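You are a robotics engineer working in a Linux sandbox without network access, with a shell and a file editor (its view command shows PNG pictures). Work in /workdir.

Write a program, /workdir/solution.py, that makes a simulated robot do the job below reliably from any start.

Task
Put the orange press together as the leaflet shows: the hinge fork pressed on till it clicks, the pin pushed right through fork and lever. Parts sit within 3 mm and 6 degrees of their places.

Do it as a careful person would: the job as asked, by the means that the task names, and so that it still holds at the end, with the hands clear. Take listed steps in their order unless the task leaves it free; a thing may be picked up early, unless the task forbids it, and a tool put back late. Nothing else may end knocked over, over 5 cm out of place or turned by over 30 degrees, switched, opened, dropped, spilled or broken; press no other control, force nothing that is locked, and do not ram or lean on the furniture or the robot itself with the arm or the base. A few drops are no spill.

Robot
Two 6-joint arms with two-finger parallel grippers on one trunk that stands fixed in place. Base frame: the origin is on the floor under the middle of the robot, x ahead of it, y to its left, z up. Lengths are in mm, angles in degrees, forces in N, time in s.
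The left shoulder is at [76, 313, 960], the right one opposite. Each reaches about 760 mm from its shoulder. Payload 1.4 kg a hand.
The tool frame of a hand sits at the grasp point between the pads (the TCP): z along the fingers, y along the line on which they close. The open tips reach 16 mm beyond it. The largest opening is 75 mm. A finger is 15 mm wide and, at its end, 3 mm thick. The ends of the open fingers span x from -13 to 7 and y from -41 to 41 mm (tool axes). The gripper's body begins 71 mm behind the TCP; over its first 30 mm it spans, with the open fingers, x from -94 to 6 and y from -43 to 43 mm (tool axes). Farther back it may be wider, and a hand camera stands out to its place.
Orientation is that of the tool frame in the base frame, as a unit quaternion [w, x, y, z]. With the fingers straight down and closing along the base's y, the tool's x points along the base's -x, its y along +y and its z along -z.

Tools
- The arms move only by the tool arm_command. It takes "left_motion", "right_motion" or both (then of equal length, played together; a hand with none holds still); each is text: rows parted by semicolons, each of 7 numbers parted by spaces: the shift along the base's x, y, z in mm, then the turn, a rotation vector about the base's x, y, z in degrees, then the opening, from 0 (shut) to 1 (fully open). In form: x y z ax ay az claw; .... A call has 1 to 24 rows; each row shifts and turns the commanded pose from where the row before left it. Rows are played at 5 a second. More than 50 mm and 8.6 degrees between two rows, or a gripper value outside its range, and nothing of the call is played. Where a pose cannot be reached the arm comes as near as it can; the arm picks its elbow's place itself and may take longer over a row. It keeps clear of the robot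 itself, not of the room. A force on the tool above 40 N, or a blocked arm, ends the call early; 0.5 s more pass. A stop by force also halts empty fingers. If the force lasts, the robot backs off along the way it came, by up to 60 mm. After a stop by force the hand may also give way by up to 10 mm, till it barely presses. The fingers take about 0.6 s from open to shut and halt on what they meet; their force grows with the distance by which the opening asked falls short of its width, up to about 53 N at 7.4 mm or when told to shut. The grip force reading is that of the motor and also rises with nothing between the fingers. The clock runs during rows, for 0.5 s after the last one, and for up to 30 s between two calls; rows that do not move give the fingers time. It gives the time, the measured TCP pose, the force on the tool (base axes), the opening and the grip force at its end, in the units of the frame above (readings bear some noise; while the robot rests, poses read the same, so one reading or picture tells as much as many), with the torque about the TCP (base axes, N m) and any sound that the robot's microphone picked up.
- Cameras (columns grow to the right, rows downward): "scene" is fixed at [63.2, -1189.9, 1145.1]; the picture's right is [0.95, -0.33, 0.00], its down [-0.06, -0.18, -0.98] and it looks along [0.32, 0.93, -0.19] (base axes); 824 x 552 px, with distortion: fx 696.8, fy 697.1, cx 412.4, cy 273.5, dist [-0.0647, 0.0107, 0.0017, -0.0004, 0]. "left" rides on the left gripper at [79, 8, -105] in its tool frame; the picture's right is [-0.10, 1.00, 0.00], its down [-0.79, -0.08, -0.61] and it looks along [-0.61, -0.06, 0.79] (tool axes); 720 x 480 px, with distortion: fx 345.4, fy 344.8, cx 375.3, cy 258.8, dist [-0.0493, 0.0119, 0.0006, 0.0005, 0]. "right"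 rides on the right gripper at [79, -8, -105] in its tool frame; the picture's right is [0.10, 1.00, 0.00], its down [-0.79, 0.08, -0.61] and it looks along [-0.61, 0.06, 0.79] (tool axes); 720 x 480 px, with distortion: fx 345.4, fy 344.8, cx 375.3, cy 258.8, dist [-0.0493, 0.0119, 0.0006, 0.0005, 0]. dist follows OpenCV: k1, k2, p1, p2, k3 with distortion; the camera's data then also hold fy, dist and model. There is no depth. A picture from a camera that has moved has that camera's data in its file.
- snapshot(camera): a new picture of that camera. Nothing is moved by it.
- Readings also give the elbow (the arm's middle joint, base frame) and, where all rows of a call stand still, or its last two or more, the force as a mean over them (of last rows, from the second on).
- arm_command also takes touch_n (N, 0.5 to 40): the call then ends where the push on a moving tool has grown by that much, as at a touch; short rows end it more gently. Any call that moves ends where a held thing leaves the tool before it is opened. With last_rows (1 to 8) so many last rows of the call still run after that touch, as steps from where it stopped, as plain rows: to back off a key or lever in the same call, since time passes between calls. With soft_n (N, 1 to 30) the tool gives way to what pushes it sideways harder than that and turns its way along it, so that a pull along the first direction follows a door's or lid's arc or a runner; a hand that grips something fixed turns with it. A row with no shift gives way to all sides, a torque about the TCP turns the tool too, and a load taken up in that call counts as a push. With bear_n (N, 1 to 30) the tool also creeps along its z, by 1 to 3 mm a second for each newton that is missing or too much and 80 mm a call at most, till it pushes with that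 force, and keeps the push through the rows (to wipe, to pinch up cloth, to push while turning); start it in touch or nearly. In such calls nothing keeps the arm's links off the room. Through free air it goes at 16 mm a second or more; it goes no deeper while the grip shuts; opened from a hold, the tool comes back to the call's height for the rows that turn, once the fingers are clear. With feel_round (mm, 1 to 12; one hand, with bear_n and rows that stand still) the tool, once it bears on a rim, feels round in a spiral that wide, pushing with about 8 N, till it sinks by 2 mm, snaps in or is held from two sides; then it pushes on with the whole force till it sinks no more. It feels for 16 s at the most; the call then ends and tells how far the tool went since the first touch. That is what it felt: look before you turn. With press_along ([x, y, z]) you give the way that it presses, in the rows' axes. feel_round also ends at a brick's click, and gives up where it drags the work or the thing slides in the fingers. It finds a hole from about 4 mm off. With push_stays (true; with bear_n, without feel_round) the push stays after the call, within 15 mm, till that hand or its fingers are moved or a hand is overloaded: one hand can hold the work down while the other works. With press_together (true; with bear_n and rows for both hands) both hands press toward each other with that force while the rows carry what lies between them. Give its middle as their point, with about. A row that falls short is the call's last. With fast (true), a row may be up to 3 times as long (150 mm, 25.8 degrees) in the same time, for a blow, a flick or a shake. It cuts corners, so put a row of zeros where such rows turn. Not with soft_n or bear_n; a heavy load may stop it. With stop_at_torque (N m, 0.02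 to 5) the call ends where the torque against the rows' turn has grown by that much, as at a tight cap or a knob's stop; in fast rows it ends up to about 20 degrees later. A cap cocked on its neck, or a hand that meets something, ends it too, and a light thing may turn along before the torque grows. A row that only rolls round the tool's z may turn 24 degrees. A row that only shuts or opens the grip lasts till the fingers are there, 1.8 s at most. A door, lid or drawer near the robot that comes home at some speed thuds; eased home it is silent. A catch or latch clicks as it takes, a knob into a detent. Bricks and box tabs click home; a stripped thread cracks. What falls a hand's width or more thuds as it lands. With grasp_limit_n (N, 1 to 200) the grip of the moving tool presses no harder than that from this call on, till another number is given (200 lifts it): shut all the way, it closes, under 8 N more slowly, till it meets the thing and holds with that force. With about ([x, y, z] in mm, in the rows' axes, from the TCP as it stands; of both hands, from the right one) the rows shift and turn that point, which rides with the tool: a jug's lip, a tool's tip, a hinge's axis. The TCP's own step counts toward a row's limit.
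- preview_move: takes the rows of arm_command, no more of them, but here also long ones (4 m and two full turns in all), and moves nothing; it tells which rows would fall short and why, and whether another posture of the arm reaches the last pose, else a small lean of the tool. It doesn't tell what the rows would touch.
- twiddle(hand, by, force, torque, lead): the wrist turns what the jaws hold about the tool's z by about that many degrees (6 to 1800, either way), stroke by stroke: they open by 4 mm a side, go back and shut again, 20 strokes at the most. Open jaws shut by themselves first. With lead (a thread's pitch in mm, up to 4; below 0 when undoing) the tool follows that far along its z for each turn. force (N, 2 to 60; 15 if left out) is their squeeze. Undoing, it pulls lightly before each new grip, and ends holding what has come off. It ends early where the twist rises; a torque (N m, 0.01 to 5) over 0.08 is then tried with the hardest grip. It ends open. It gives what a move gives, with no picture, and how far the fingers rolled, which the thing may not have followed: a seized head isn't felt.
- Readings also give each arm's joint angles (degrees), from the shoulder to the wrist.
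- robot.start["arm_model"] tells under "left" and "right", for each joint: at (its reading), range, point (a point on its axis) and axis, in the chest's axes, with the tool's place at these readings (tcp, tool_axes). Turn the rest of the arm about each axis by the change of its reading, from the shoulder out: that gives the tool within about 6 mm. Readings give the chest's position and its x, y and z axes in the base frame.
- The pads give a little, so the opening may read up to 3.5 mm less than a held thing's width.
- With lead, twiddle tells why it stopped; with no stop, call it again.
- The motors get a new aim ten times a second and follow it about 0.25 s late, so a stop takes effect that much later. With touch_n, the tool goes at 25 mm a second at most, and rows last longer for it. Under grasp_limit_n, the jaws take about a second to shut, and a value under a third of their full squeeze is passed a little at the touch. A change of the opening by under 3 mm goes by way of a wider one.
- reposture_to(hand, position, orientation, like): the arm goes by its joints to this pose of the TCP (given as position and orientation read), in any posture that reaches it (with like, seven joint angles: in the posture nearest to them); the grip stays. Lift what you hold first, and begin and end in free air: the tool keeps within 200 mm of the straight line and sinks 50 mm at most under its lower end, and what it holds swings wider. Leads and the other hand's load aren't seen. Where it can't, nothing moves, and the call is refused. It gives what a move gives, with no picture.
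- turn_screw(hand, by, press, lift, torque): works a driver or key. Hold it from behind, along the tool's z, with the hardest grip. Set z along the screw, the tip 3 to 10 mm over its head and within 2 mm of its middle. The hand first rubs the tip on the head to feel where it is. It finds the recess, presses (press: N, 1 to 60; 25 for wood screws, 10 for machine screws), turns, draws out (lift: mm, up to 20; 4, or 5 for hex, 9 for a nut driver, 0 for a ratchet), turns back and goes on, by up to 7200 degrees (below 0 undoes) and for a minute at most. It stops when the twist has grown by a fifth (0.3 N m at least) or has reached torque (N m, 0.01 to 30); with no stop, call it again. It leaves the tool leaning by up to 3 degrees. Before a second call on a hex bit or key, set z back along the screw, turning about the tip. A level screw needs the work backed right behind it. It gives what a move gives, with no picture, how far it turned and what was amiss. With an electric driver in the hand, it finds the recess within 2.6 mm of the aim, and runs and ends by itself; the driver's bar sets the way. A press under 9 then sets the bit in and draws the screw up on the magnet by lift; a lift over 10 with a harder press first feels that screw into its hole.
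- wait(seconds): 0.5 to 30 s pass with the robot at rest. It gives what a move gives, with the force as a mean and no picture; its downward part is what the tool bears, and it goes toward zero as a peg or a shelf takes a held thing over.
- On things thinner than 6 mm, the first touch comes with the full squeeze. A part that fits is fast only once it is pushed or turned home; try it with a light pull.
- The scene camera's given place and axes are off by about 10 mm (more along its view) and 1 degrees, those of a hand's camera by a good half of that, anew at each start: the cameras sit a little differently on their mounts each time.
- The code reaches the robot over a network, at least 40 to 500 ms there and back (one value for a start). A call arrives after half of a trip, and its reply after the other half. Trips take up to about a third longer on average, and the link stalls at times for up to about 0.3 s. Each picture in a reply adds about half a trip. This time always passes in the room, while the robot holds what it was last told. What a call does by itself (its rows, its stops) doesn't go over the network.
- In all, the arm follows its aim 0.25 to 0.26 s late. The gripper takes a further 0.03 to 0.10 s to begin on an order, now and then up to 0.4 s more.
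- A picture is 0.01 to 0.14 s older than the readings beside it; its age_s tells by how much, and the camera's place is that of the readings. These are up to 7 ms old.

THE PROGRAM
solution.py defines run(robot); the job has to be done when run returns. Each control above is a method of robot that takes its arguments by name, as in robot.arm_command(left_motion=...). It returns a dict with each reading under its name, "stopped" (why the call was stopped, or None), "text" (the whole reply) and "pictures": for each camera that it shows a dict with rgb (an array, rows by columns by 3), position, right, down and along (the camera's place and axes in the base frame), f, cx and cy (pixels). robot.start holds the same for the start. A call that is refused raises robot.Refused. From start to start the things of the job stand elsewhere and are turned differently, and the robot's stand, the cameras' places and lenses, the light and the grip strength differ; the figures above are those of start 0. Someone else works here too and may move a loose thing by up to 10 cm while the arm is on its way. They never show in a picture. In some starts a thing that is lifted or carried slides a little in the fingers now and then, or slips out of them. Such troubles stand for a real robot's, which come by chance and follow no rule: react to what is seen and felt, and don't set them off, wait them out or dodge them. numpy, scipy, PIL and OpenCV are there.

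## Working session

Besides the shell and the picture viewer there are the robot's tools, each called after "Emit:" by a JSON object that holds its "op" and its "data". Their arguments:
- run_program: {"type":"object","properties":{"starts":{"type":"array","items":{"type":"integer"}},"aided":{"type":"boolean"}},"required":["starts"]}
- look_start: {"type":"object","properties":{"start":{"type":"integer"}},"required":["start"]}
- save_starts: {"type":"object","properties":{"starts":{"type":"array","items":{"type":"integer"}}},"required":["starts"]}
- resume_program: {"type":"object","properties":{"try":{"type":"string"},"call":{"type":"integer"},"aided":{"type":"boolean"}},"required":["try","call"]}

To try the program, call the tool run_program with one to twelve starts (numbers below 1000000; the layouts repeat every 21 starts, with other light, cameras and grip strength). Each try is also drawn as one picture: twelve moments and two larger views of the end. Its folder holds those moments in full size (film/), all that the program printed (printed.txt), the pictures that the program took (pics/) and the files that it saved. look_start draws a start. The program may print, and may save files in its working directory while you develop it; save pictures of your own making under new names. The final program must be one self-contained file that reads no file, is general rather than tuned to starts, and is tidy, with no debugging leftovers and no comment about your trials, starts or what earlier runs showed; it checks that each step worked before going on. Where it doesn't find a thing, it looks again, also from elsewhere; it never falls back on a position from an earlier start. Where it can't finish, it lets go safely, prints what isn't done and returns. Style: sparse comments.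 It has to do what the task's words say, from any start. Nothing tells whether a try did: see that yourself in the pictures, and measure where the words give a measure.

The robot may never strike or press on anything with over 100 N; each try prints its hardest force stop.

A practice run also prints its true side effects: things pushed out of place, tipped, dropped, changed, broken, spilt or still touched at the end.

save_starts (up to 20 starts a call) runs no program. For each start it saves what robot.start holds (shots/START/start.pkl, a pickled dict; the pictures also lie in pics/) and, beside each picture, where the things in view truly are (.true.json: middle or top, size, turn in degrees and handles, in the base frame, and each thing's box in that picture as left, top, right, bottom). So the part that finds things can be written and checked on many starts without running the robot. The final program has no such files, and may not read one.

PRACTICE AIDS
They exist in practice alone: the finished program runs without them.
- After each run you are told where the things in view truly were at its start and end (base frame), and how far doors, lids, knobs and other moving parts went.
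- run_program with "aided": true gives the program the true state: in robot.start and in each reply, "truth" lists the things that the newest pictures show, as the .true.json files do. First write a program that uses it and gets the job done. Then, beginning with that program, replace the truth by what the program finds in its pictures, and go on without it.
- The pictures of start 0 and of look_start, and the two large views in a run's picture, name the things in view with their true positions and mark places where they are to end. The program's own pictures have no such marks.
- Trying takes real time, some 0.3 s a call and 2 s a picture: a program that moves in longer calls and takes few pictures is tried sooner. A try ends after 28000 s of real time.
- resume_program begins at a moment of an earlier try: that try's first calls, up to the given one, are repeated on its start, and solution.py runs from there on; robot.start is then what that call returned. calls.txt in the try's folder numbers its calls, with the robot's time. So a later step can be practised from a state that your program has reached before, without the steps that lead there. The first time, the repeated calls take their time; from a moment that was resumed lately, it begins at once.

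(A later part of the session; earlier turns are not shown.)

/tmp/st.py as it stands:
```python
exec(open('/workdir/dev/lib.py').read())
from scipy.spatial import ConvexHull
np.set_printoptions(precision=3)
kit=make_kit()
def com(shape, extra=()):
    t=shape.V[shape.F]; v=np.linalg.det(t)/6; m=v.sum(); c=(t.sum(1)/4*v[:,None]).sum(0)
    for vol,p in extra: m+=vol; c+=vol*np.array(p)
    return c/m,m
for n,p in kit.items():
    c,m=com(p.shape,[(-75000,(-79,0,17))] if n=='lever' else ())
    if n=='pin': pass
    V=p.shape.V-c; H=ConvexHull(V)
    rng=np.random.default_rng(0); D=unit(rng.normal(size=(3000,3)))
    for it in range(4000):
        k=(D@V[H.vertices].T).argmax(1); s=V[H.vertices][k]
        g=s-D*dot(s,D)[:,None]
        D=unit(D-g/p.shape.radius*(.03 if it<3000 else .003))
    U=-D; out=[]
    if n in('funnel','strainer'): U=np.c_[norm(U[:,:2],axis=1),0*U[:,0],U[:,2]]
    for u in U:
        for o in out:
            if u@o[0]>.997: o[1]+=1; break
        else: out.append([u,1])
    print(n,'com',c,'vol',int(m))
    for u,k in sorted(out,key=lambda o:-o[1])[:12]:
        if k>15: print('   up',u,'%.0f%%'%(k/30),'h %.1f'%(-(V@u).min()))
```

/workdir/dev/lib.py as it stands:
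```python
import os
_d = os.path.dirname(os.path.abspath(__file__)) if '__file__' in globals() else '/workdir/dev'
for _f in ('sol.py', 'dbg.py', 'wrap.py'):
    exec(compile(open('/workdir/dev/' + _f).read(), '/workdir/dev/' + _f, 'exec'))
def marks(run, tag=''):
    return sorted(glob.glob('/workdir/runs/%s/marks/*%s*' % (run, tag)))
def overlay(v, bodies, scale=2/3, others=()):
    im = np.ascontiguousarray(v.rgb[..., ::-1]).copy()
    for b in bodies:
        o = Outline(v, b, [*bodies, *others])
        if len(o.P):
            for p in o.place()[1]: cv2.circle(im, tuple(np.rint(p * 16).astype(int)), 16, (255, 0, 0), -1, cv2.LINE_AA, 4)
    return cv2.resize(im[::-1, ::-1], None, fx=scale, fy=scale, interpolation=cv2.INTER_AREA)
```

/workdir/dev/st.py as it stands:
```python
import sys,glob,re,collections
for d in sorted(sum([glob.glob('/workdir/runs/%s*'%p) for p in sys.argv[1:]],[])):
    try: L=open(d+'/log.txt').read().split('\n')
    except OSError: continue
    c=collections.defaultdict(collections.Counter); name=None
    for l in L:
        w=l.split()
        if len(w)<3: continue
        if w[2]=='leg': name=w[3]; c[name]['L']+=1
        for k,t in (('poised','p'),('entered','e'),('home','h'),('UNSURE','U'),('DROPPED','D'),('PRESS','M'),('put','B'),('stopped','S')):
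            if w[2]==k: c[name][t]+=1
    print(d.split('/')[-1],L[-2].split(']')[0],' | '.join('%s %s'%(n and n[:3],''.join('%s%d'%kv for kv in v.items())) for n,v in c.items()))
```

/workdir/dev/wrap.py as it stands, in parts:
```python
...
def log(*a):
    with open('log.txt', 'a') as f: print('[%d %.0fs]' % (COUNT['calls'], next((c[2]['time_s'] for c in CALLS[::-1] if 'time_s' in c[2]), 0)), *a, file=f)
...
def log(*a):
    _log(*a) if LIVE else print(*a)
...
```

```bash
cd /workdir/runs; python - <<'E'
import glob,re,numpy as np
for d in sorted(glob.glob('/workdir/runs/037*')+glob.glob('/workdir/runs/04[34]*')):
    L=open(d+'/log.txt').read().split('\n'); name=None; legs=[]
    for l in L:
        w=l.split()
        if len(w)<3: continue
        if w[2]=='leg':
            name=w[3]
            if name=='lever':
                g=re.findall(r'\[([^\]]*)\]',l)
                legs.append([w[4][0],w[6],w[8],g[1].split()[0],' '.join(g[3].split()),0,0,''])
        elif name=='lever':
            if w[2]=='entered': legs[-1][5]+=1
            if w[2]=='SLID': legs[-1][6]+=1
            if w[2] in('DROPPED','UNSURE'): legs[-1][7]+=w[2][0]
    print(d[-8:],int(d.split('start')[1])%21,' | '.join('%s h%s c%s x%s (%s) e%d s%d %s'%tuple(x) for x in legs))
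E
```

```text
start100 16 r h1 c2.4 x-53.9 (-0.8 0. -0.6) e1 s0 
start101 17 l h2 c5.9 x-60.3 (-0. 0. -1.) e0 s0  | l h2 c6.0 x-110.2 (-0. 0. -1.) e0 s0  | l h1 c0.5 x-86.1 (0.3 0. -1.) e1 s0 
start102 18 r h1 c5.0 x-53. (-0.9 0. -0.5) e1 s1 
start103 19 l h2 c9.2 x-58.9 (-0.2 0. -1.) e0 s0  | l h1 c3.9 x-142.2 (0.2 0.7 -0.7) e0 s0 D | l h1 c7.0 x-140.4 (-0. 0.9 -0.5) e1 s5 
_start91 7 l h1 c4.3 x-142.3 (-0. 0.5 -0.9) e2 s0 
_start92 8 l h1 c1.8 x-114.8 (0.7 0. -0.7) e1 s0 
_start93 9 l h1 c7.0 x-140.5 (-0.3 0.7 -0.7) e2 s0 
_start94 10 l h1 c4.1 x-142.3 (-0. 0.3 -1.) e1 s1 
_start95 11 l h1 c4.7 x-142.3 (-0. 0.5 -0.9) e1 s1 
_start96 12 l h1 c3.5 x-142.3 (-0. 0.3 -1.) e1 s1  | l h1 c2.5 x-143.9 (0.5 0.2 -0.9) e0 s0 
_start97 13 r h1 c5.8 x-53. (-0.9 0. -0.5) e1 s0 
_start99 15 r h1 c2.7 x-55. (-0.7 0. -0.7) e1 s0 
start104 20 l h1 c3.5 x-145.6 (0.7 0.4 -0.6) e0 s0 D | l h3 c27.3 x-142.6 (0.3 0.8 0.5) e0 s1  | l h1 c3.3 x-140.4 (-0. 0.7 -0.7) e1 s0 
start105 0 l h1 c7.4 x-140.5 (-0.3 0.7 -0.7) e1 s0 
start106 1 l h2 c6.4 x-86.6 (0.1 0. -1.) e0 s0  | r h1 c1.5 x-55. (-0.7 0. -0.7) e1 s0 
start107 2 l h1 c6.3 x-142.4 (-0. 0.7 -0.7) e1 s0 
start108 3 r h1 c1.7 x-56.2 (-0.5 0. -0.8) e1 s0 
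start109 4 l h1 c3.9 x-142.3 (-0. 0.3 -1.) e1 s0 
start110 5 r h1 c5.2 x-53. (-0.9 0. -0.5) e1 s0 
start111 6 l h1 c5.3 x-142.4 (-0. 0.7 -0.7) e2 s0 
start112 7 l h1 c4.3 x-142.3 (-0. 0.5 -0.9) e1 s0 
start113 8 l h1 c2.2 x-142.1 (0.2 0.2 -0.9) e1 s0 
start114 9 l h1 c6.7 x-140.5 (-0.3 0.7 -0.7) e1 s0 
start115 10 r h1 c2.0 x-53.9 (-0.8 0. -0.6) e1 s0 
start116 11 l h1 c4.3 x-142.3 (-0. 0.5 -0.9) e2 s0 
start117 12 l h1 c3.3 x-142.3 (-0. 0.3 -1.) e0 s0 D | l h1 c3.3 x-142.3 (-0. 0.3 -1.) e1 s0 
start118 13 r h1 c6.4 x-53. (-0.9 0. -0.5) e1 s0 
start120 15 r h1 c2.0 x-53.9 (-0.8 0. -0.6) e1 s1 
start121 16 r h1 c2.4 x-53.9 (-0.8 0. -0.6) e1 s0 
start122 17 l h1 c2.3 x-61.7 (0.1 0. -1.) e1 s0 
start123 18 l h1 c8.6 x-142.4 (-0. 0.9 -0.5) e1 s1 
start124 19 l h2 c9.3 x-58.9 (-0.2 0. -1.) e0 s0 D | r h2 c8.6 x-57.5 (-0.4 0. -0.9) e0 s0 D | l h1 c4.3 x-142.2 (0.2 0.7 -0.7) e1 s1 
start125 20 l h1 c3.5 x-145.6 (0.7 0.4 -0.6) e1 s0 
start224 14 r h1 c5.0 x-140.4 (-0.3 -0.2 -0.9) e4 s0 
start245 14 r h1 c4.4 x-140.4 (-0.3 -0.2 -0.9) e3 s1 
start266 14 r h1 c5.0 x-140.4 (-0.3 -0.2 -0.9) e9 s1 U | l h2 c6.4 x-60.3 (-0. 0. -1.) e0 s0  | r h1 c0.8 x-57.5 (-0.4 0. -0.9) e1 s0 
```

Emit:
{"op": "run_program", "data": {"starts": [126,127,128,129,130,131,132,133,134,135,136,137]}}

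```text
start 126: the program ran to its end; ended at 787 s after 483 calls; force stops 0; side effects: none; picture: runs/045_start126/film.png
truly, at the start (base frame, mm): column sleeve middle [463.0, -29.0, 777.0], turned 88.0 degrees; ring bracket middle [611.0, -234.0, 757.0], turned -114.0 degrees; juice funnel middle [645.0, 300.0, 771.0], turned -90.0 degrees; cone strainer middle [516.0, 305.0, 765.0], turned -76.0 degrees; press lever middle [536.0, 178.0, 774.0], turned -174.0 degrees; hinge pin middle [476.0, 25.0, 749.0], turned -105.0 degrees; hinge fork middle [470.0, -136.0, 768.0], turned 4.0 degrees; banana leaf tamale middle [290.0, 766.0, 760.0], turned 2.0 degrees; clay griddle middle [490.0, -480.0, 755.0], turned -70.0 degrees; corn husk tamale middle [360.0, 766.0, 760.0], turned 1.0 degrees; banana leaf tamale middle [428.0, 766.0, 760.0], turned 2.0 degrees; corn husk tamale middle [500.0, 766.0, 760.0], turned -1.0 degrees; tamale tray middle [395.0, 830.0, 746.0], turned 0.0 degrees; brazier base middle [541.0, -685.0, 799.0], turned -90.0 degrees
truly, at the end (base frame, mm): column sleeve middle [615.0, -60.0, 793.0], turned 89.0 degrees; ring bracket middle [615.0, -4.0, 846.0], turned -90.0 degrees; juice funnel middle [615.0, 19.0, 835.0], turned -61.0 degrees; cone strainer middle [615.0, 20.0, 866.0], turned -105.0 degrees; press lever middle [614.0, 31.0, 895.0], turned -89.0 degrees; hinge pin middle [607.0, -61.0, 907.0], turned -90.0 degrees; hinge fork middle [615.0, -63.0, 894.0], turned -90.0 degrees; clay griddle middle [490.0, -480.0, 755.0], turned -70.0 degrees; banana leaf tamale middle [290.0, 766.0, 760.0], turned 2.0 degrees; brazier base middle [541.0, -685.0, 799.0], turned -90.0 degrees; banana leaf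 tamale middle [428.0, 766.0, 760.0], turned 2.0 degrees; pot frame middle [675.0, -460.0, 750.0], turned -90.0 degrees
done
cpu 54 missing []

start 127: the program ran to its end; ended at 694 s after 359 calls; force stops 0; side effects: none; picture: runs/045_start127/film.png
truly, at the start (base frame, mm): column sleeve middle [254.0, -203.0, 777.0], turned 14.0 degrees; ring bracket middle [468.0, -287.0, 757.0], turned -135.0 degrees; juice funnel middle [622.0, 306.0, 771.0], turned 6.0 degrees; cone strainer middle [316.0, 342.0, 765.0], turned -29.0 degrees; press lever middle [388.0, 176.0, 774.0], turned 162.0 degrees; hinge pin middle [279.0, -75.0, 749.0], turned 5.0 degrees; hinge fork middle [265.0, -349.0, 768.0], turned 167.0 degrees; orange press base middle [465.0, -48.0, 812.0], turned -90.0 degrees; orange press leaflet middle [699.0, 26.0, 873.0], turned -89.0 degrees
truly, at the end (base frame, mm): column sleeve middle [465.0, -110.0, 793.0], turned -90.0 degrees; ring bracket middle [465.0, -54.0, 846.0], turned -90.0 degrees; juice funnel middle [464.0, -30.0, 835.0], turned 23.0 degrees; cone strainer middle [465.0, -30.0, 866.0], turned -178.0 degrees; press lever middle [465.0, -19.0, 895.0], turned -90.0 degrees; hinge pin middle [457.0, -110.0, 907.0], turned -91.0 degrees; hinge fork middle [465.0, -113.0, 894.0], turned -90.0 degrees; clay griddle middle [340.0, -530.0, 755.0], turned -70.0 degrees; pot frame middle [525.0, -510.0, 750.0], turned -90.0 degrees; corn husk tamale middle [350.0, 716.0, 760.0], turned -1.0 degrees; banana leaf tamale middle [278.0, 716.0, 760.0], turned 2.0 degrees; brazier base middle [391.0, -735.0, 799.0], turned -90.0 degrees; corn husk tamale middle [210.0, 716.0, 760.0], turned 1.0 degrees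; tamale tray middle [245.0, 780.0, 746.0], turned 0.0 degrees
done
cpu 53 missing []

start 128: the program ran to its end; ended at 754 s after 468 calls; force stops 0; side effects: none; picture: runs/045_start128/film.png
truly, at the start (base frame, mm): column sleeve middle [468.0, -69.0, 777.0], turned 153.0 degrees; ring bracket middle [584.0, -239.0, 757.0], turned 166.0 degrees; juice funnel middle [690.0, 259.0, 771.0], turned 174.0 degrees; cone strainer middle [477.0, 318.0, 765.0], turned -19.0 degrees; press lever middle [447.0, 126.0, 774.0], turned 179.0 degrees; hinge pin middle [433.0, -142.0, 749.0], turned 18.0 degrees; hinge fork middle [420.0, -221.0, 768.0], turned 73.0 degrees; clay griddle middle [440.0, -530.0, 755.0], turned -70.0 degrees; banana leaf tamale middle [240.0, 716.0, 760.0], turned 2.0 degrees; corn husk tamale middle [310.0, 716.0, 760.0], turned 1.0 degrees; banana leaf tamale middle [378.0, 716.0, 760.0], turned 2.0 degrees; corn husk tamale middle [450.0, 716.0, 760.0], turned -1.0 degrees; brazier base middle [491.0, -735.0, 799.0], turned -90.0 degrees; tamale tray middle [345.0, 780.0, 746.0], turned 0.0 degrees; pot frame middle [625.0, -510.0, 750.0], turned -90.0 degrees
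truly, at the end (base frame, mm): column sleeve middle [565.0, -111.0, 793.0], turned 180.0 degrees; ring bracket middle [565.0, -54.0, 846.0], turned -90.0 degrees; juice funnel middle [564.0, -31.0, 835.0], turned 169.0 degrees; cone strainer middle [564.0, -29.0, 866.0], turned -15.0 degrees; press lever middle [565.0, -18.0, 894.0], turned -89.0 degrees; hinge pin middle [557.0, -110.0, 907.0], turned -90.0 degrees; hinge fork middle [565.0, -113.0, 894.0], turned -90.0 degrees; clay griddle middle [440.0, -530.0, 755.0], turned -70.0 degrees; corn husk tamale middle [310.0, 716.0, 760.0], turned 1.0 degrees; banana leaf tamale middle [378.0, 716.0, 760.0], turned 2.0 degrees; corn husk tamale middle [450.0, 716.0, 760.0], turned -1.0 degrees; pot frame middle [625.0, -510.0, 750.0], turned -90.0 degrees; brazier base middle [491.0, -735.0, 799.0], turned -90.0 degrees; tamale tray middle [345.0, 780.0, 746.0], turned 0.0 degrees
done
cpu 51 missing []

start 129: the program ran to its end; ended at 711 s after 382 calls; force stops 0; side effects: none; picture: runs/045_start129/film.png
truly, at the start (base frame, mm): column sleeve middle [259.0, -310.0, 777.0], turned -25.0 degrees; ring bracket middle [516.0, -273.0, 757.0], turned 62.0 degrees; juice funnel middle [511.0, 321.0, 771.0], turned 84.0 degrees; cone strainer middle [303.0, 331.0, 765.0], turned 103.0 degrees; press lever middle [362.0, 117.0, 774.0], turned -177.0 degrees; hinge pin middle [299.0, -136.0, 749.0], turned -93.0 degrees; hinge fork middle [336.0, -272.0, 768.0], turned -142.0 degrees; orange press base middle [465.0, -48.0, 812.0], turned -90.0 degrees; clay griddle middle [340.0, -530.0, 755.0], turned -70.0 degrees; orange press leaflet middle [694.0, 75.0, 873.0], turned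 -90.0 degrees; pot frame middle [525.0, -510.0, 750.0], turned -90.0 degrees
truly, at the end (base frame, mm): column sleeve middle [465.0, -111.0, 793.0], turned 180.0 degrees; ring bracket middle [465.0, -54.0, 846.0], turned -90.0 degrees; juice funnel middle [465.0, -30.0, 835.0], turned 138.0 degrees; cone strainer middle [465.0, -30.0, 866.0], turned 96.0 degrees; press lever middle [465.0, -18.0, 895.0], turned -90.0 degrees; hinge pin middle [299.0, -136.0, 749.0], turned -93.0 degrees; hinge fork middle [465.0, -113.0, 894.0], turned -90.0 degrees; clay griddle middle [340.0, -530.0, 755.0], turned -70.0 degrees; pot frame middle [525.0, -510.0, 750.0], turned -90.0 degrees; brazier base middle [391.0, -735.0, 799.0], turned -90.0 degrees
STUCK the strainer cannot be reached
cpu 102 missing ['strainer', 'pin']

start 130: the program ran to its end; ended at 716 s after 467 calls; force stops 0; side effects: none; picture: runs/045_start130/film.png
truly, at the start (base frame, mm): column sleeve middle [344.0, -228.0, 777.0], turned -133.0 degrees; ring bracket middle [717.0, -207.0, 757.0], turned -47.0 degrees; juice funnel middle [573.0, 373.0, 771.0], turned 165.0 degrees; cone strainer middle [438.0, 373.0, 765.0], turned -95.0 degrees; press lever middle [470.0, 235.0, 774.0], turned 178.0 degrees; hinge pin middle [443.0, -114.0, 749.0], turned 174.0 degrees; hinge fork middle [446.0, -249.0, 768.0], turned 67.0 degrees; orange press base middle [565.0, 52.0, 812.0], turned -90.0 degrees; banana leaf tamale middle [240.0, 816.0, 760.0], turned 2.0 degrees; clay griddle middle [440.0, -430.0, 755.0], turned -70.0 degrees; corn husk tamale middle [310.0, 816.0, 760.0], turned 1.0 degrees; banana leaf tamale middle [378.0, 816.0, 760.0], turned 2.0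 degrees
truly, at the end (base frame, mm): column sleeve middle [565.0, -11.0, 793.0], turned -90.0 degrees; ring bracket middle [565.0, 46.0, 846.0], turned -90.0 degrees; juice funnel middle [564.0, 70.0, 835.0], turned 167.0 degrees; cone strainer middle [565.0, 69.0, 866.0], turned 162.0 degrees; press lever middle [565.0, 81.0, 894.0], turned -89.0 degrees; hinge pin middle [557.0, -11.0, 907.0], turned -88.0 degrees; hinge fork middle [565.0, -13.0, 894.0], turned -89.0 degrees; clay griddle middle [440.0, -430.0, 755.0], turned -70.0 degrees; brazier base middle [491.0, -635.0, 799.0], turned -90.0 degrees; pot frame middle [625.0, -410.0, 750.0], turned -90.0 degrees; corn husk tamale middle [310.0, 816.0, 760.0], turned 1.0 degrees; banana leaf tamale middle [378.0, 816.0, 760.0], turned 2.0 degrees
done
cpu 59 missing []

start 131: the program ran to its end; ended at 982 s after 536 calls; force stops 0; side effects: none; picture: runs/045_start131/film.png
truly, at the start (base frame, mm): column sleeve middle [380.0, -131.0, 777.0], turned -165.0 degrees; ring bracket middle [593.0, -295.0, 757.0], turned 114.0 degrees; juice funnel middle [665.0, 327.0, 771.0], turned -37.0 degrees; cone strainer middle [414.0, 269.0, 765.0], turned -69.0 degrees; press lever middle [508.0, 154.0, 774.0], turned -179.0 degrees; hinge pin middle [435.0, -95.0, 749.0], turned 174.0 degrees; hinge fork middle [421.0, -284.0, 768.0], turned -178.0 degrees; clay griddle middle [440.0, -530.0, 755.0], turned -70.0 degrees; banana leaf tamale middle [240.0, 716.0, 760.0], turned 2.0 degrees; corn husk tamale middle [310.0, 716.0, 760.0], turned 1.0 degrees; banana leaf tamale middle [378.0, 716.0, 760.0], turned 2.0 degrees; corn husk tamale middle [450.0, 716.0, 760.0],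 turned -1.0 degrees; brazier base middle [491.0, -735.0, 799.0], turned -90.0 degrees; tamale tray middle [345.0, 780.0, 746.0], turned 0.0 degrees; pot frame middle [625.0, -510.0, 750.0], turned -90.0 degrees
truly, at the end (base frame, mm): column sleeve middle [565.0, -111.0, 793.0], turned -180.0 degrees; ring bracket middle [565.0, -54.0, 846.0], turned -90.0 degrees; juice funnel middle [565.0, -30.0, 835.0], turned -2.0 degrees; cone strainer middle [566.0, -30.0, 866.0], turned -60.0 degrees; press lever middle [566.0, -19.0, 894.0], turned -90.0 degrees; hinge pin middle [556.0, -110.0, 907.0], turned -92.0 degrees; hinge fork middle [565.0, -113.0, 894.0], turned -90.0 degrees; clay griddle middle [440.0, -530.0, 755.0], turned -70.0 degrees; pot frame middle [625.0, -510.0, 750.0], turned -90.0 degrees; brazier base middle [491.0, -735.0, 799.0], turned -90.0 degrees
done
cpu 66 missing []

start 132: the program ran to its end; ended at 780 s after 517 calls; force stops 0; side effects: none; picture: runs/045_start132/film.png
truly, at the start (base frame, mm): column sleeve middle [488.0, -87.0, 777.0], turned -110.0 degrees; ring bracket middle [591.0, -251.0, 757.0], turned -76.0 degrees; juice funnel middle [645.0, 308.0, 771.0], turned 102.0 degrees; cone strainer middle [465.0, 308.0, 765.0], turned -115.0 degrees; press lever middle [511.0, 174.0, 774.0], turned -166.0 degrees; hinge pin middle [458.0, 39.0, 749.0], turned 109.0 degrees; hinge fork middle [405.0, -201.0, 768.0], turned -81.0 degrees; clay griddle middle [490.0, -480.0, 755.0], turned -70.0 degrees; banana leaf tamale middle [290.0, 766.0, 760.0], turned 2.0 degrees; corn husk tamale middle [360.0, 766.0, 760.0], turned 1.0 degrees; banana leaf tamale middle [428.0, 766.0, 760.0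], turned 2.0 degrees; brazier base middle [541.0, -685.0, 799.0], turned -90.0 degrees; corn husk tamale middle [500.0, 766.0, 760.0], turned -1.0 degrees; tamale tray middle [395.0, 830.0, 746.0], turned 0.0 degrees
truly, at the end (base frame, mm): column sleeve middle [615.0, -60.0, 793.0], turned -91.0 degrees; ring bracket middle [615.0, -4.0, 846.0], turned -90.0 degrees; juice funnel middle [614.0, 20.0, 835.0], turned 78.0 degrees; cone strainer middle [614.0, 21.0, 866.0], turned -151.0 degrees; press lever middle [615.0, 32.0, 895.0], turned -90.0 degrees; hinge pin middle [607.0, -60.0, 907.0], turned -90.0 degrees; hinge fork middle [615.0, -63.0, 894.0], turned -90.0 degrees; clay griddle middle [490.0, -480.0, 755.0], turned -70.0 degrees; banana leaf tamale middle [290.0, 766.0, 760.0], turned 2.0 degrees; corn husk tamale middle [360.0, 766.0, 760.0], turned 1.0 degrees; brazier base middle [541.0, -685.0, 799.0], turned -90.0 degrees; banana leaf tamale middle [428.0, 766.0, 760.0], turned 2.0 degrees; pot frame middle [675.0, -460.0, 750.0], turned -90.0 degrees
done
cpu 55 missing []

start 133: the program ran to its end; ended at 807 s after 469 calls; force stops 0; side effects: none; picture: runs/045_start133/film.png
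truly, at the start (base frame, mm): column sleeve middle [357.0, -220.0, 777.0], turned 67.0 degrees; ring bracket middle [485.0, -284.0, 757.0], turned 26.0 degrees; juice funnel middle [614.0, 317.0, 771.0], turned 163.0 degrees; cone strainer middle [459.0, 308.0, 765.0], turned 71.0 degrees; press lever middle [477.0, 166.0, 774.0], turned -172.0 degrees; hinge pin middle [395.0, -107.0, 749.0], turned -173.0 degrees; hinge fork middle [359.0, -322.0, 768.0], turned -41.0 degrees; orange press base middle [565.0, 2.0, 812.0], turned -90.0 degrees; banana leaf tamale middle [240.0, 766.0, 760.0], turned 2.0 degrees; corn husk tamale middle [310.0, 766.0, 760.0], turned 1.0 degrees; banana leaf tamale middle [378.0, 766.0, 760.0], turned 2.0 degrees; clay griddle middle [440.0, -480.0, 755.0], turned -70.0 degrees; corn husk tamale middle [450.0, 766.0, 760.0], turned -1.0 degrees
truly, at the end (base frame, mm): column sleeve middle [565.0, -61.0, 793.0], turned 0.0 degrees; ring bracket middle [565.0, -4.0, 846.0], turned -90.0 degrees; juice funnel middle [564.0, 20.0, 835.0], turned 176.0 degrees; cone strainer middle [565.0, 20.0, 866.0], turned 81.0 degrees; press lever middle [564.0, 31.0, 894.0], turned -89.0 degrees; hinge pin middle [556.0, -60.0, 907.0], turned -89.0 degrees; hinge fork middle [565.0, -63.0, 894.0], turned -89.0 degrees; clay griddle middle [440.0, -480.0, 755.0], turned -70.0 degrees; brazier base middle [491.0, -685.0, 799.0], turned -90.0 degrees; corn husk tamale middle [310.0, 766.0, 760.0], turned 1.0 degrees; pot frame middle [625.0, -460.0, 750.0], turned -90.0 degrees; banana leaf tamale middle [240.0, 766.0, 760.0], turned 2.0 degrees; banana leaf tamale middle [378.0, 766.0, 760.0], turned 2.0 degrees; corn husk tamale middle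 [450.0, 766.0, 760.0], turned -1.0 degrees
done
cpu 51 missing []

start 134: the program ran to its end; ended at 675 s after 413 calls; force stops 0; side effects: none; picture: runs/045_start134/film.png
truly, at the start (base frame, mm): column sleeve middle [584.0, -155.0, 777.0], turned -58.0 degrees; ring bracket middle [452.0, -255.0, 757.0], turned 77.0 degrees; juice funnel middle [577.0, 364.0, 771.0], turned 52.0 degrees; cone strainer middle [364.0, 299.0, 765.0], turned -98.0 degrees; press lever middle [450.0, 193.0, 774.0], turned 1.0 degrees; hinge pin middle [354.0, -131.0, 749.0], turned 158.0 degrees; hinge fork middle [320.0, -313.0, 768.0], turned 105.0 degrees; clay griddle middle [390.0, -480.0, 755.0], turned -70.0 degrees; brazier base middle [441.0, -685.0, 799.0], turned -90.0 degrees; corn husk tamale middle [260.0, 766.0, 760.0], turned 1.0 degrees; pot frame middle [575.0, -460.0, 750.0], turned -90.0 degrees; banana leaf tamale middle [190.0, 766.0, 760.0], turned 2.0 degrees; banana leaf tamale middle [328.0, 766.0, 760.0], turned 2.0 degrees; corn husk tamale middle [400.0, 766.0, 760.0], turned -1.0 degrees; tamale tray middle [295.0, 830.0, 746.0], turned 0.0 degrees
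truly, at the end (base frame, mm): column sleeve middle [515.0, -60.0, 793.0], turned -91.0 degrees; ring bracket middle [515.0, -4.0, 846.0], turned -90.0 degrees; juice funnel middle [514.0, 20.0, 835.0], turned 96.0 degrees; cone strainer middle [515.0, 20.0, 866.0], turned -87.0 degrees; press lever middle [515.0, 32.0, 895.0], turned -90.0 degrees; hinge pin middle [507.0, -60.0, 907.0], turned -90.0 degrees; hinge fork middle [515.0, -63.0, 894.0], turned -90.0 degrees; clay griddle middle [390.0, -480.0, 755.0], turned -70.0 degrees; pot frame middle [575.0, -460.0, 750.0], turned -90.0 degrees; brazier base middle [441.0, -685.0, 799.0], turned -90.0 degrees; banana leaf tamale middle [328.0, 766.0, 760.0], turned 2.0 degrees; corn husk tamale middle [260.0, 766.0, 760.0], turned 1.0 degrees; corn husk tamale middle [400.0, 766.0, 760.0], turned -1.0 degrees
done
cpu 56 missing []

start 135: the program ran to its end; ended at 882 s after 517 calls; force stops 0; side effects: none; picture: runs/045_start135/film.png
truly, at the start (base frame, mm): column sleeve middle [505.0, 84.0, 777.0], turned -102.0 degrees; ring bracket middle [589.0, -276.0, 757.0], turned 5.0 degrees; juice funnel middle [696.0, 290.0, 771.0], turned -166.0 degrees; cone strainer middle [479.0, 327.0, 765.0], turned -73.0 degrees; press lever middle [498.0, 198.0, 774.0], turned 171.0 degrees; hinge pin middle [491.0, -84.0, 749.0], turned 169.0 degrees; hinge fork middle [454.0, -233.0, 768.0], turned 94.0 degrees; clay griddle middle [490.0, -480.0, 755.0], turned -70.0 degrees; orange press base middle [615.0, 2.0, 812.0], turned -90.0 degrees; brazier base middle [541.0, -685.0, 799.0], turned -90.0 degrees
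truly, at the end (base frame, mm): column sleeve middle [615.0, -60.0, 793.0], turned -90.0 degrees; ring bracket middle [615.0, -4.0, 846.0], turned -90.0 degrees; juice funnel middle [614.0, 20.0, 835.0], turned -145.0 degrees; cone strainer middle [615.0, 20.0, 866.0], turned -82.0 degrees; press lever middle [616.0, 31.0, 895.0], turned -91.0 degrees; hinge pin middle [607.0, -60.0, 907.0], turned 89.0 degrees; hinge fork middle [615.0, -63.0, 894.0], turned -89.0 degrees; clay griddle middle [490.0, -480.0, 755.0], turned -70.0 degrees; brazier base middle [541.0, -685.0, 799.0], turned -90.0 degrees; pot frame middle [675.0, -460.0, 750.0], turned -90.0 degrees
done
cpu 66 missing []

start 136: the program ran to its end; ended at 545 s after 360 calls; force stops 0; side effects: none; picture: runs/045_start136/film.png
truly, at the start (base frame, mm): column sleeve middle [326.0, -303.0, 777.0], turned 94.0 degrees; ring bracket middle [473.0, -195.0, 757.0], turned 106.0 degrees; juice funnel middle [546.0, 271.0, 771.0], turned -6.0 degrees; cone strainer middle [355.0, 359.0, 765.0], turned -18.0 degrees; press lever middle [468.0, 160.0, 774.0], turned -177.0 degrees; hinge pin middle [335.0, -11.0, 749.0], turned -16.0 degrees; hinge fork middle [319.0, -205.0, 768.0], turned 37.0 degrees; corn husk tamale middle [260.0, 766.0, 760.0], turned 1.0 degrees; orange press base middle [515.0, 2.0, 812.0], turned -90.0 degrees; banana leaf tamale middle [328.0, 766.0, 760.0], turned 2.0 degrees; corn husk tamale middle [400.0, 766.0, 760.0], turned -1.0 degrees; tamale tray middle [295.0, 830.0, 746.0], turned 0.0 degrees
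truly, at the end (base frame, mm): column sleeve middle [515.0, -61.0, 793.0], turned -180.0 degrees; ring bracket middle [515.0, -4.0, 846.0], turned -90.0 degrees; juice funnel middle [514.0, 20.0, 835.0], turned 31.0 degrees; cone strainer middle [515.0, 19.0, 866.0], turned -51.0 degrees; press lever middle [515.0, 31.0, 894.0], turned -90.0 degrees; hinge pin middle [507.0, -61.0, 907.0], turned -89.0 degrees; hinge fork middle [515.0, -63.0, 894.0], turned -90.0 degrees; clay griddle middle [390.0, -480.0, 755.0], turned -70.0 degrees; brazier base middle [441.0, -685.0, 799.0], turned -90.0 degrees; pot frame middle [575.0, -460.0, 750.0], turned -90.0 degrees; banana leaf tamale middle [328.0, 766.0, 760.0], turned 2.0 degrees; corn husk tamale middle [260.0, 766.0, 760.0], turned 1.0 degrees; corn husk tamale middle [400.0, 766.0, 760.0], turned -1.0 degrees; banana leaf tamale middle [190.0, 766.0, 760.0], turned 2.0 degrees
done
cpu 51 missing []

start 137: the program ran to its end; ended at 749 s after 472 calls; force stops 0; side effects: none; picture: runs/045_start137/film.png
truly, at the start (base frame, mm): column sleeve middle [502.0, -140.0, 777.0], turned -65.0 degrees; ring bracket middle [654.0, -225.0, 757.0], turned -141.0 degrees; juice funnel middle [617.0, 313.0, 771.0], turned -93.0 degrees; cone strainer middle [472.0, -5.0, 765.0], turned 12.0 degrees; press lever middle [507.0, 187.0, 774.0], turned -166.0 degrees; hinge pin middle [433.0, -123.0, 749.0], turned -98.0 degrees; hinge fork middle [515.0, -284.0, 768.0], turned 70.0 degrees; clay griddle middle [490.0, -480.0, 755.0], turned -70.0 degrees; brazier base middle [541.0, -685.0, 799.0], turned -90.0 degrees; orange press base middle [615.0, 2.0, 812.0], turned -90.0 degrees
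truly, at the end (base frame, mm): column sleeve middle [615.0, -60.0, 793.0], turned -90.0 degrees; ring bracket middle [615.0, -4.0, 846.0], turned -90.0 degrees; juice funnel middle [614.0, 19.0, 835.0], turned -63.0 degrees; cone strainer middle [615.0, 19.0, 866.0], turned -16.0 degrees; press lever middle [616.0, 31.0, 895.0], turned -90.0 degrees; hinge pin middle [606.0, -61.0, 907.0], turned -90.0 degrees; hinge fork middle [615.0, -63.0, 894.0], turned -90.0 degrees; clay griddle middle [490.0, -480.0, 755.0], turned -70.0 degrees; banana leaf tamale middle [290.0, 766.0, 760.0], turned 2.0 degrees; corn husk tamale middle [360.0, 766.0, 760.0], turned 1.0 degrees; brazier base middle [541.0, -685.0, 799.0], turned -90.0 degrees; banana leaf tamale middle [428.0, 766.0, 760.0], turned 2.0 degrees; corn husk tamale middle [500.0, 766.0, 760.0], turned -1.0 degrees; pot frame middle [675.0, -460.0, 750.0], turned -90.0 degrees
done
cpu 56 missing []
```

```bash
cd /workdir/dev; python st.py 045; grep -v "s\] measure\|feel\|respot\|take miss\|skid" /workdir/runs/045_start129/log.txt | sed -n '/swing /,$p' | cut -c1-130 | head -50; ls /workdir/runs/045_start129/shots | tail -20
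```

```text
045_start126 [481 778s sle L1p2e1h1 | rin L1p3e1h2 | fun L2p4e1h2 | str L1p4e1h1 | for L1p1e1h2 | lev L1p4e1h1 | pin L1p2e1h1
045_start127 [357 684s sle L1p1e1h1 | rin L1p1e1h1 | fun L1p2e1h1 | str L1p2e1h1 | for L2p1e1h1 | lev L2p1e1h1 | pin L1p1e1h3
045_start128 [466 745s sle L1p3e1h3 | rin L2p1e1h1 | fun L1p1e1h1 | str L1p3e1h1 | for L2p1e1h1 | lev L1p3e1h1 | pin L1p2e1h1
045_start129 [379 691s sle L1p4e1h7 | rin L1p1e1h1 | fun L1p1e1h1 | str L1p1e1h1 | for L1p4e1h1 | lev L2p1e1h1
045_start130 [465 707s sle L1p2e1h4 | rin L2p4e1h1 | fun L2p1e1h1 | str L2D1p1e1h1 | for L2p2e1h1 | lev L1p2e1h3 | pin L1p1e1h1
045_start131 [534 970s sle L1p1e1h3 | rin L2p3e1h2 | fun L1p1e1h1 | str L1p3e1h1 | for L2p2e1h1 | lev L2p1e1h2 | pin L1p8e2h1
045_start132 [515 771s sle L1p3e1h1 | rin L1p4e1h2 | fun L1p1e1h1 | str L1p1e1h1 | for L1p4e1h2 | lev L1p4e1h3 | pin L2p1e1h1
045_start133 [467 797s sle L1p2e1h2 | rin L2p3e1h1 | fun L1p3e1h1 | str L1p3e1h1 | for L1p1e1h1 | lev L1p4e1h1 | pin L1p2e2h1
045_start134 [411 666s sle L1p3e1h1 | rin L1p1e1h2 | fun L1p2e1h1 | str L1p1e1h1 | for L1p4e1h1 | lev L1p1e1h7 | pin L1p2e1h1
045_start135 [515 872s sle L1p1e1D1 | rin L4D2p1e1h2 | fun L1p1e1h1 | str L1p1e1h1 | for L4D1p4e1h1 | lev L1p1e1h1 | pin L2D1p1e1h1
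045_start136 [358 536s sle L1p4e1h1 | rin L1p1e1h1 | fun L1p1e1h1 | str L1p1e1h1 | for L1p4e1h1 | lev L1p1e1h5 | pin L1p2e1h1
045_start137 [469 737s sle L1p4e1h2 | rin L1p1e1h2 | fun L1p1e1h1 | str L1p1e1h1 | for L2D1p1e1h2 | lev L1p4e1h1 | pin L2D1p2e1h1
[350 595s] swing 0.5 (-0.6005609199177613, array([-0.1,  0.3,  0. ]), 0.704540450459624)
[355 602s] seat? lever 0.8 [-1.1 -0.2  0. ] 1.7
[355 602s] swing? 0.7
[355 602s] seat? lever 0.8 [-1.1 -0.2  0. ] 1.7
[355 602s] swing? 0.7
[359 610s] inspect sleeve 0.37 22
[359 610s] seat? sleeve 0.6 [-0.6  0.4  0. ] 0.1
[359 610s] inspect ring 0.95 77
[359 610s] seat? ring 0.1 [ 0.7 -0.   0. ] 1.5
[359 610s] inspect funnel 0.94 174
[359 610s] seat? funnel 0.3 [0.9 0.9 0. ] 0.4
[359 610s] inspect strainer 0.00 0
[359 610s] seat? strainer 0.1 [-3.1 -0.1  0. ] 1.6
[359 610s] inspect fork 0.88 146
[359 610s] seat? fork -0.2 [0.6 0.2 0. ] 0.9
[359 610s] inspect lever 0.82 348
[359 610s] seat? lever 0.2 [ 0.9 -0.1  0. ] 1.3
[359 610s] swing? 0.4
[363 618s] on press strainer 0.12 [ 0.1 -1.  -0.4  0.  -0.1  0. ]
[363 618s] on press strainer 0.48 [-1.4 -0.3 20.4  1.   1.2 -0.2]
[363 618s] on press strainer 0.59 [-0.5 -2.1 15.3 -0.9  0.2  0.2]
[363 618s] on press strainer 0.69 [-0.3  0.3 10.4 -0.8  1.6 -0.3]
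[363 618s] on press strainer 0.10 [-0.3 -2.1  0.7 -1.6  0.3  0. ]
[363 618s] on press strainer 0.58 [ 1.6  9.2  0.6  3.6 -4.  -3.9]
[363 618s] on press strainer 0.34 [ 3.4  5.2 -5.2 -2.3  7.4 -0.5]
[363 618s] on press strainer 0.44 [ -3.   -7.2  -6.  -12.    4.8   6.2]
[363 618s] on press strainer 0.48 [  1.9  -3.7   3.2 -11.9  -3.3   2.9]
[363 618s] on press strainer 0.51 [ 0.6  4.   4.3 15.1 -0.3  2.1]
[363 618s] on press strainer 0.16 [ -0.6   3.6   3.1   0.1 -13.8   3.5]
[363 618s] on press strainer 0.36 [-5.3  8.6 -9.3 11.  14.  -8.8]
[363 618s] on press strainer 0.69 [-4.3  5.3  0.4  6.9 18.7 -2.8]
[363 618s] on press strainer 0.46 [-7.1 -3.1 -6.8 -3.  14.7 -0.1]
[363 618s] seat? strainer 0.4 [5.2 4.3 0. ] 19.9
[367 637s] on press strainer 0.05 [ 0.3 -0.6 -0.5 -0.  -0.2  0.1]
[367 637s] on press strainer 0.46 [ 0.8 -1.4 20.9 -0.9 -0.9 -0.1]
[367 637s] on press strainer 0.56 [-0.2 -0.2 17.5  1.7 -1.   0.2]
[367 637s] on press strainer 0.65 [-0.5  0.9 11.9 -1.6  0.7  0.5]
[367 637s] on press strainer 0.28 [-4.4  4.8 -0.2  6.7 18.3 -2.7]
[367 637s] on press strainer 0.67 [ 7.3 12.5 -1.  12.9 -9.3  0.4]
[367 637s] on press strainer 0.66 [-4.5 -6.9  1.3 -1.5  4.6 -6.3]
[367 637s] on press strainer 0.67 [-1.8 -8.  -0.7  9.5 -9.3 10.5]
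[367 637s] on press strainer 0.41 [ -5.8  -7.6   7.4 -13.5   5.3  -0.4]
[367 637s] on press strainer 0.09 [-2.6  0.3  3.6 17.   0.5 -0.3]
[367 637s] on press strainer 0.30 [  0.2  -4.9   5.3 -23.4   5.8  -4.3]
[367 637s] on press strainer 0.17 [  6.9  -1.3  -3.6   6.1 -15.5  -1.4]
[367 637s] on press strainer 0.12 [-6.2  0.7 -3.5  9.4 10.7  3.4]
[367 637s] on press strainer 0.28 [  7.8  -4.6   0.7 -17.7 -26.2 -10.3]
[367 637s] seat? strainer -0.7 [-8.   1.7  0. ] 13.3
[371 653s] on press strainer 0.05 [ 0.3 -0.4 -0.3  0.1 -0.1  0. ]
[371 653s] on press strainer 0.44 [-0.8 -0.9 20.3  0.5  1.4  0.8]
291_measure.jpg
295_measure.jpg
300_measure.jpg
304_inspect.jpg
309_respot.jpg
312_respot.jpg
318_respot.jpg
321_feel.jpg
324_feel.jpg
328_measure.jpg
339_measure.jpg
346_measure.jpg
350_measure.jpg
355_measure.jpg
359_inspect.jpg
363_press.jpg
367_press.jpg
371_press.jpg
375_press.jpg
379_press.jpg
```

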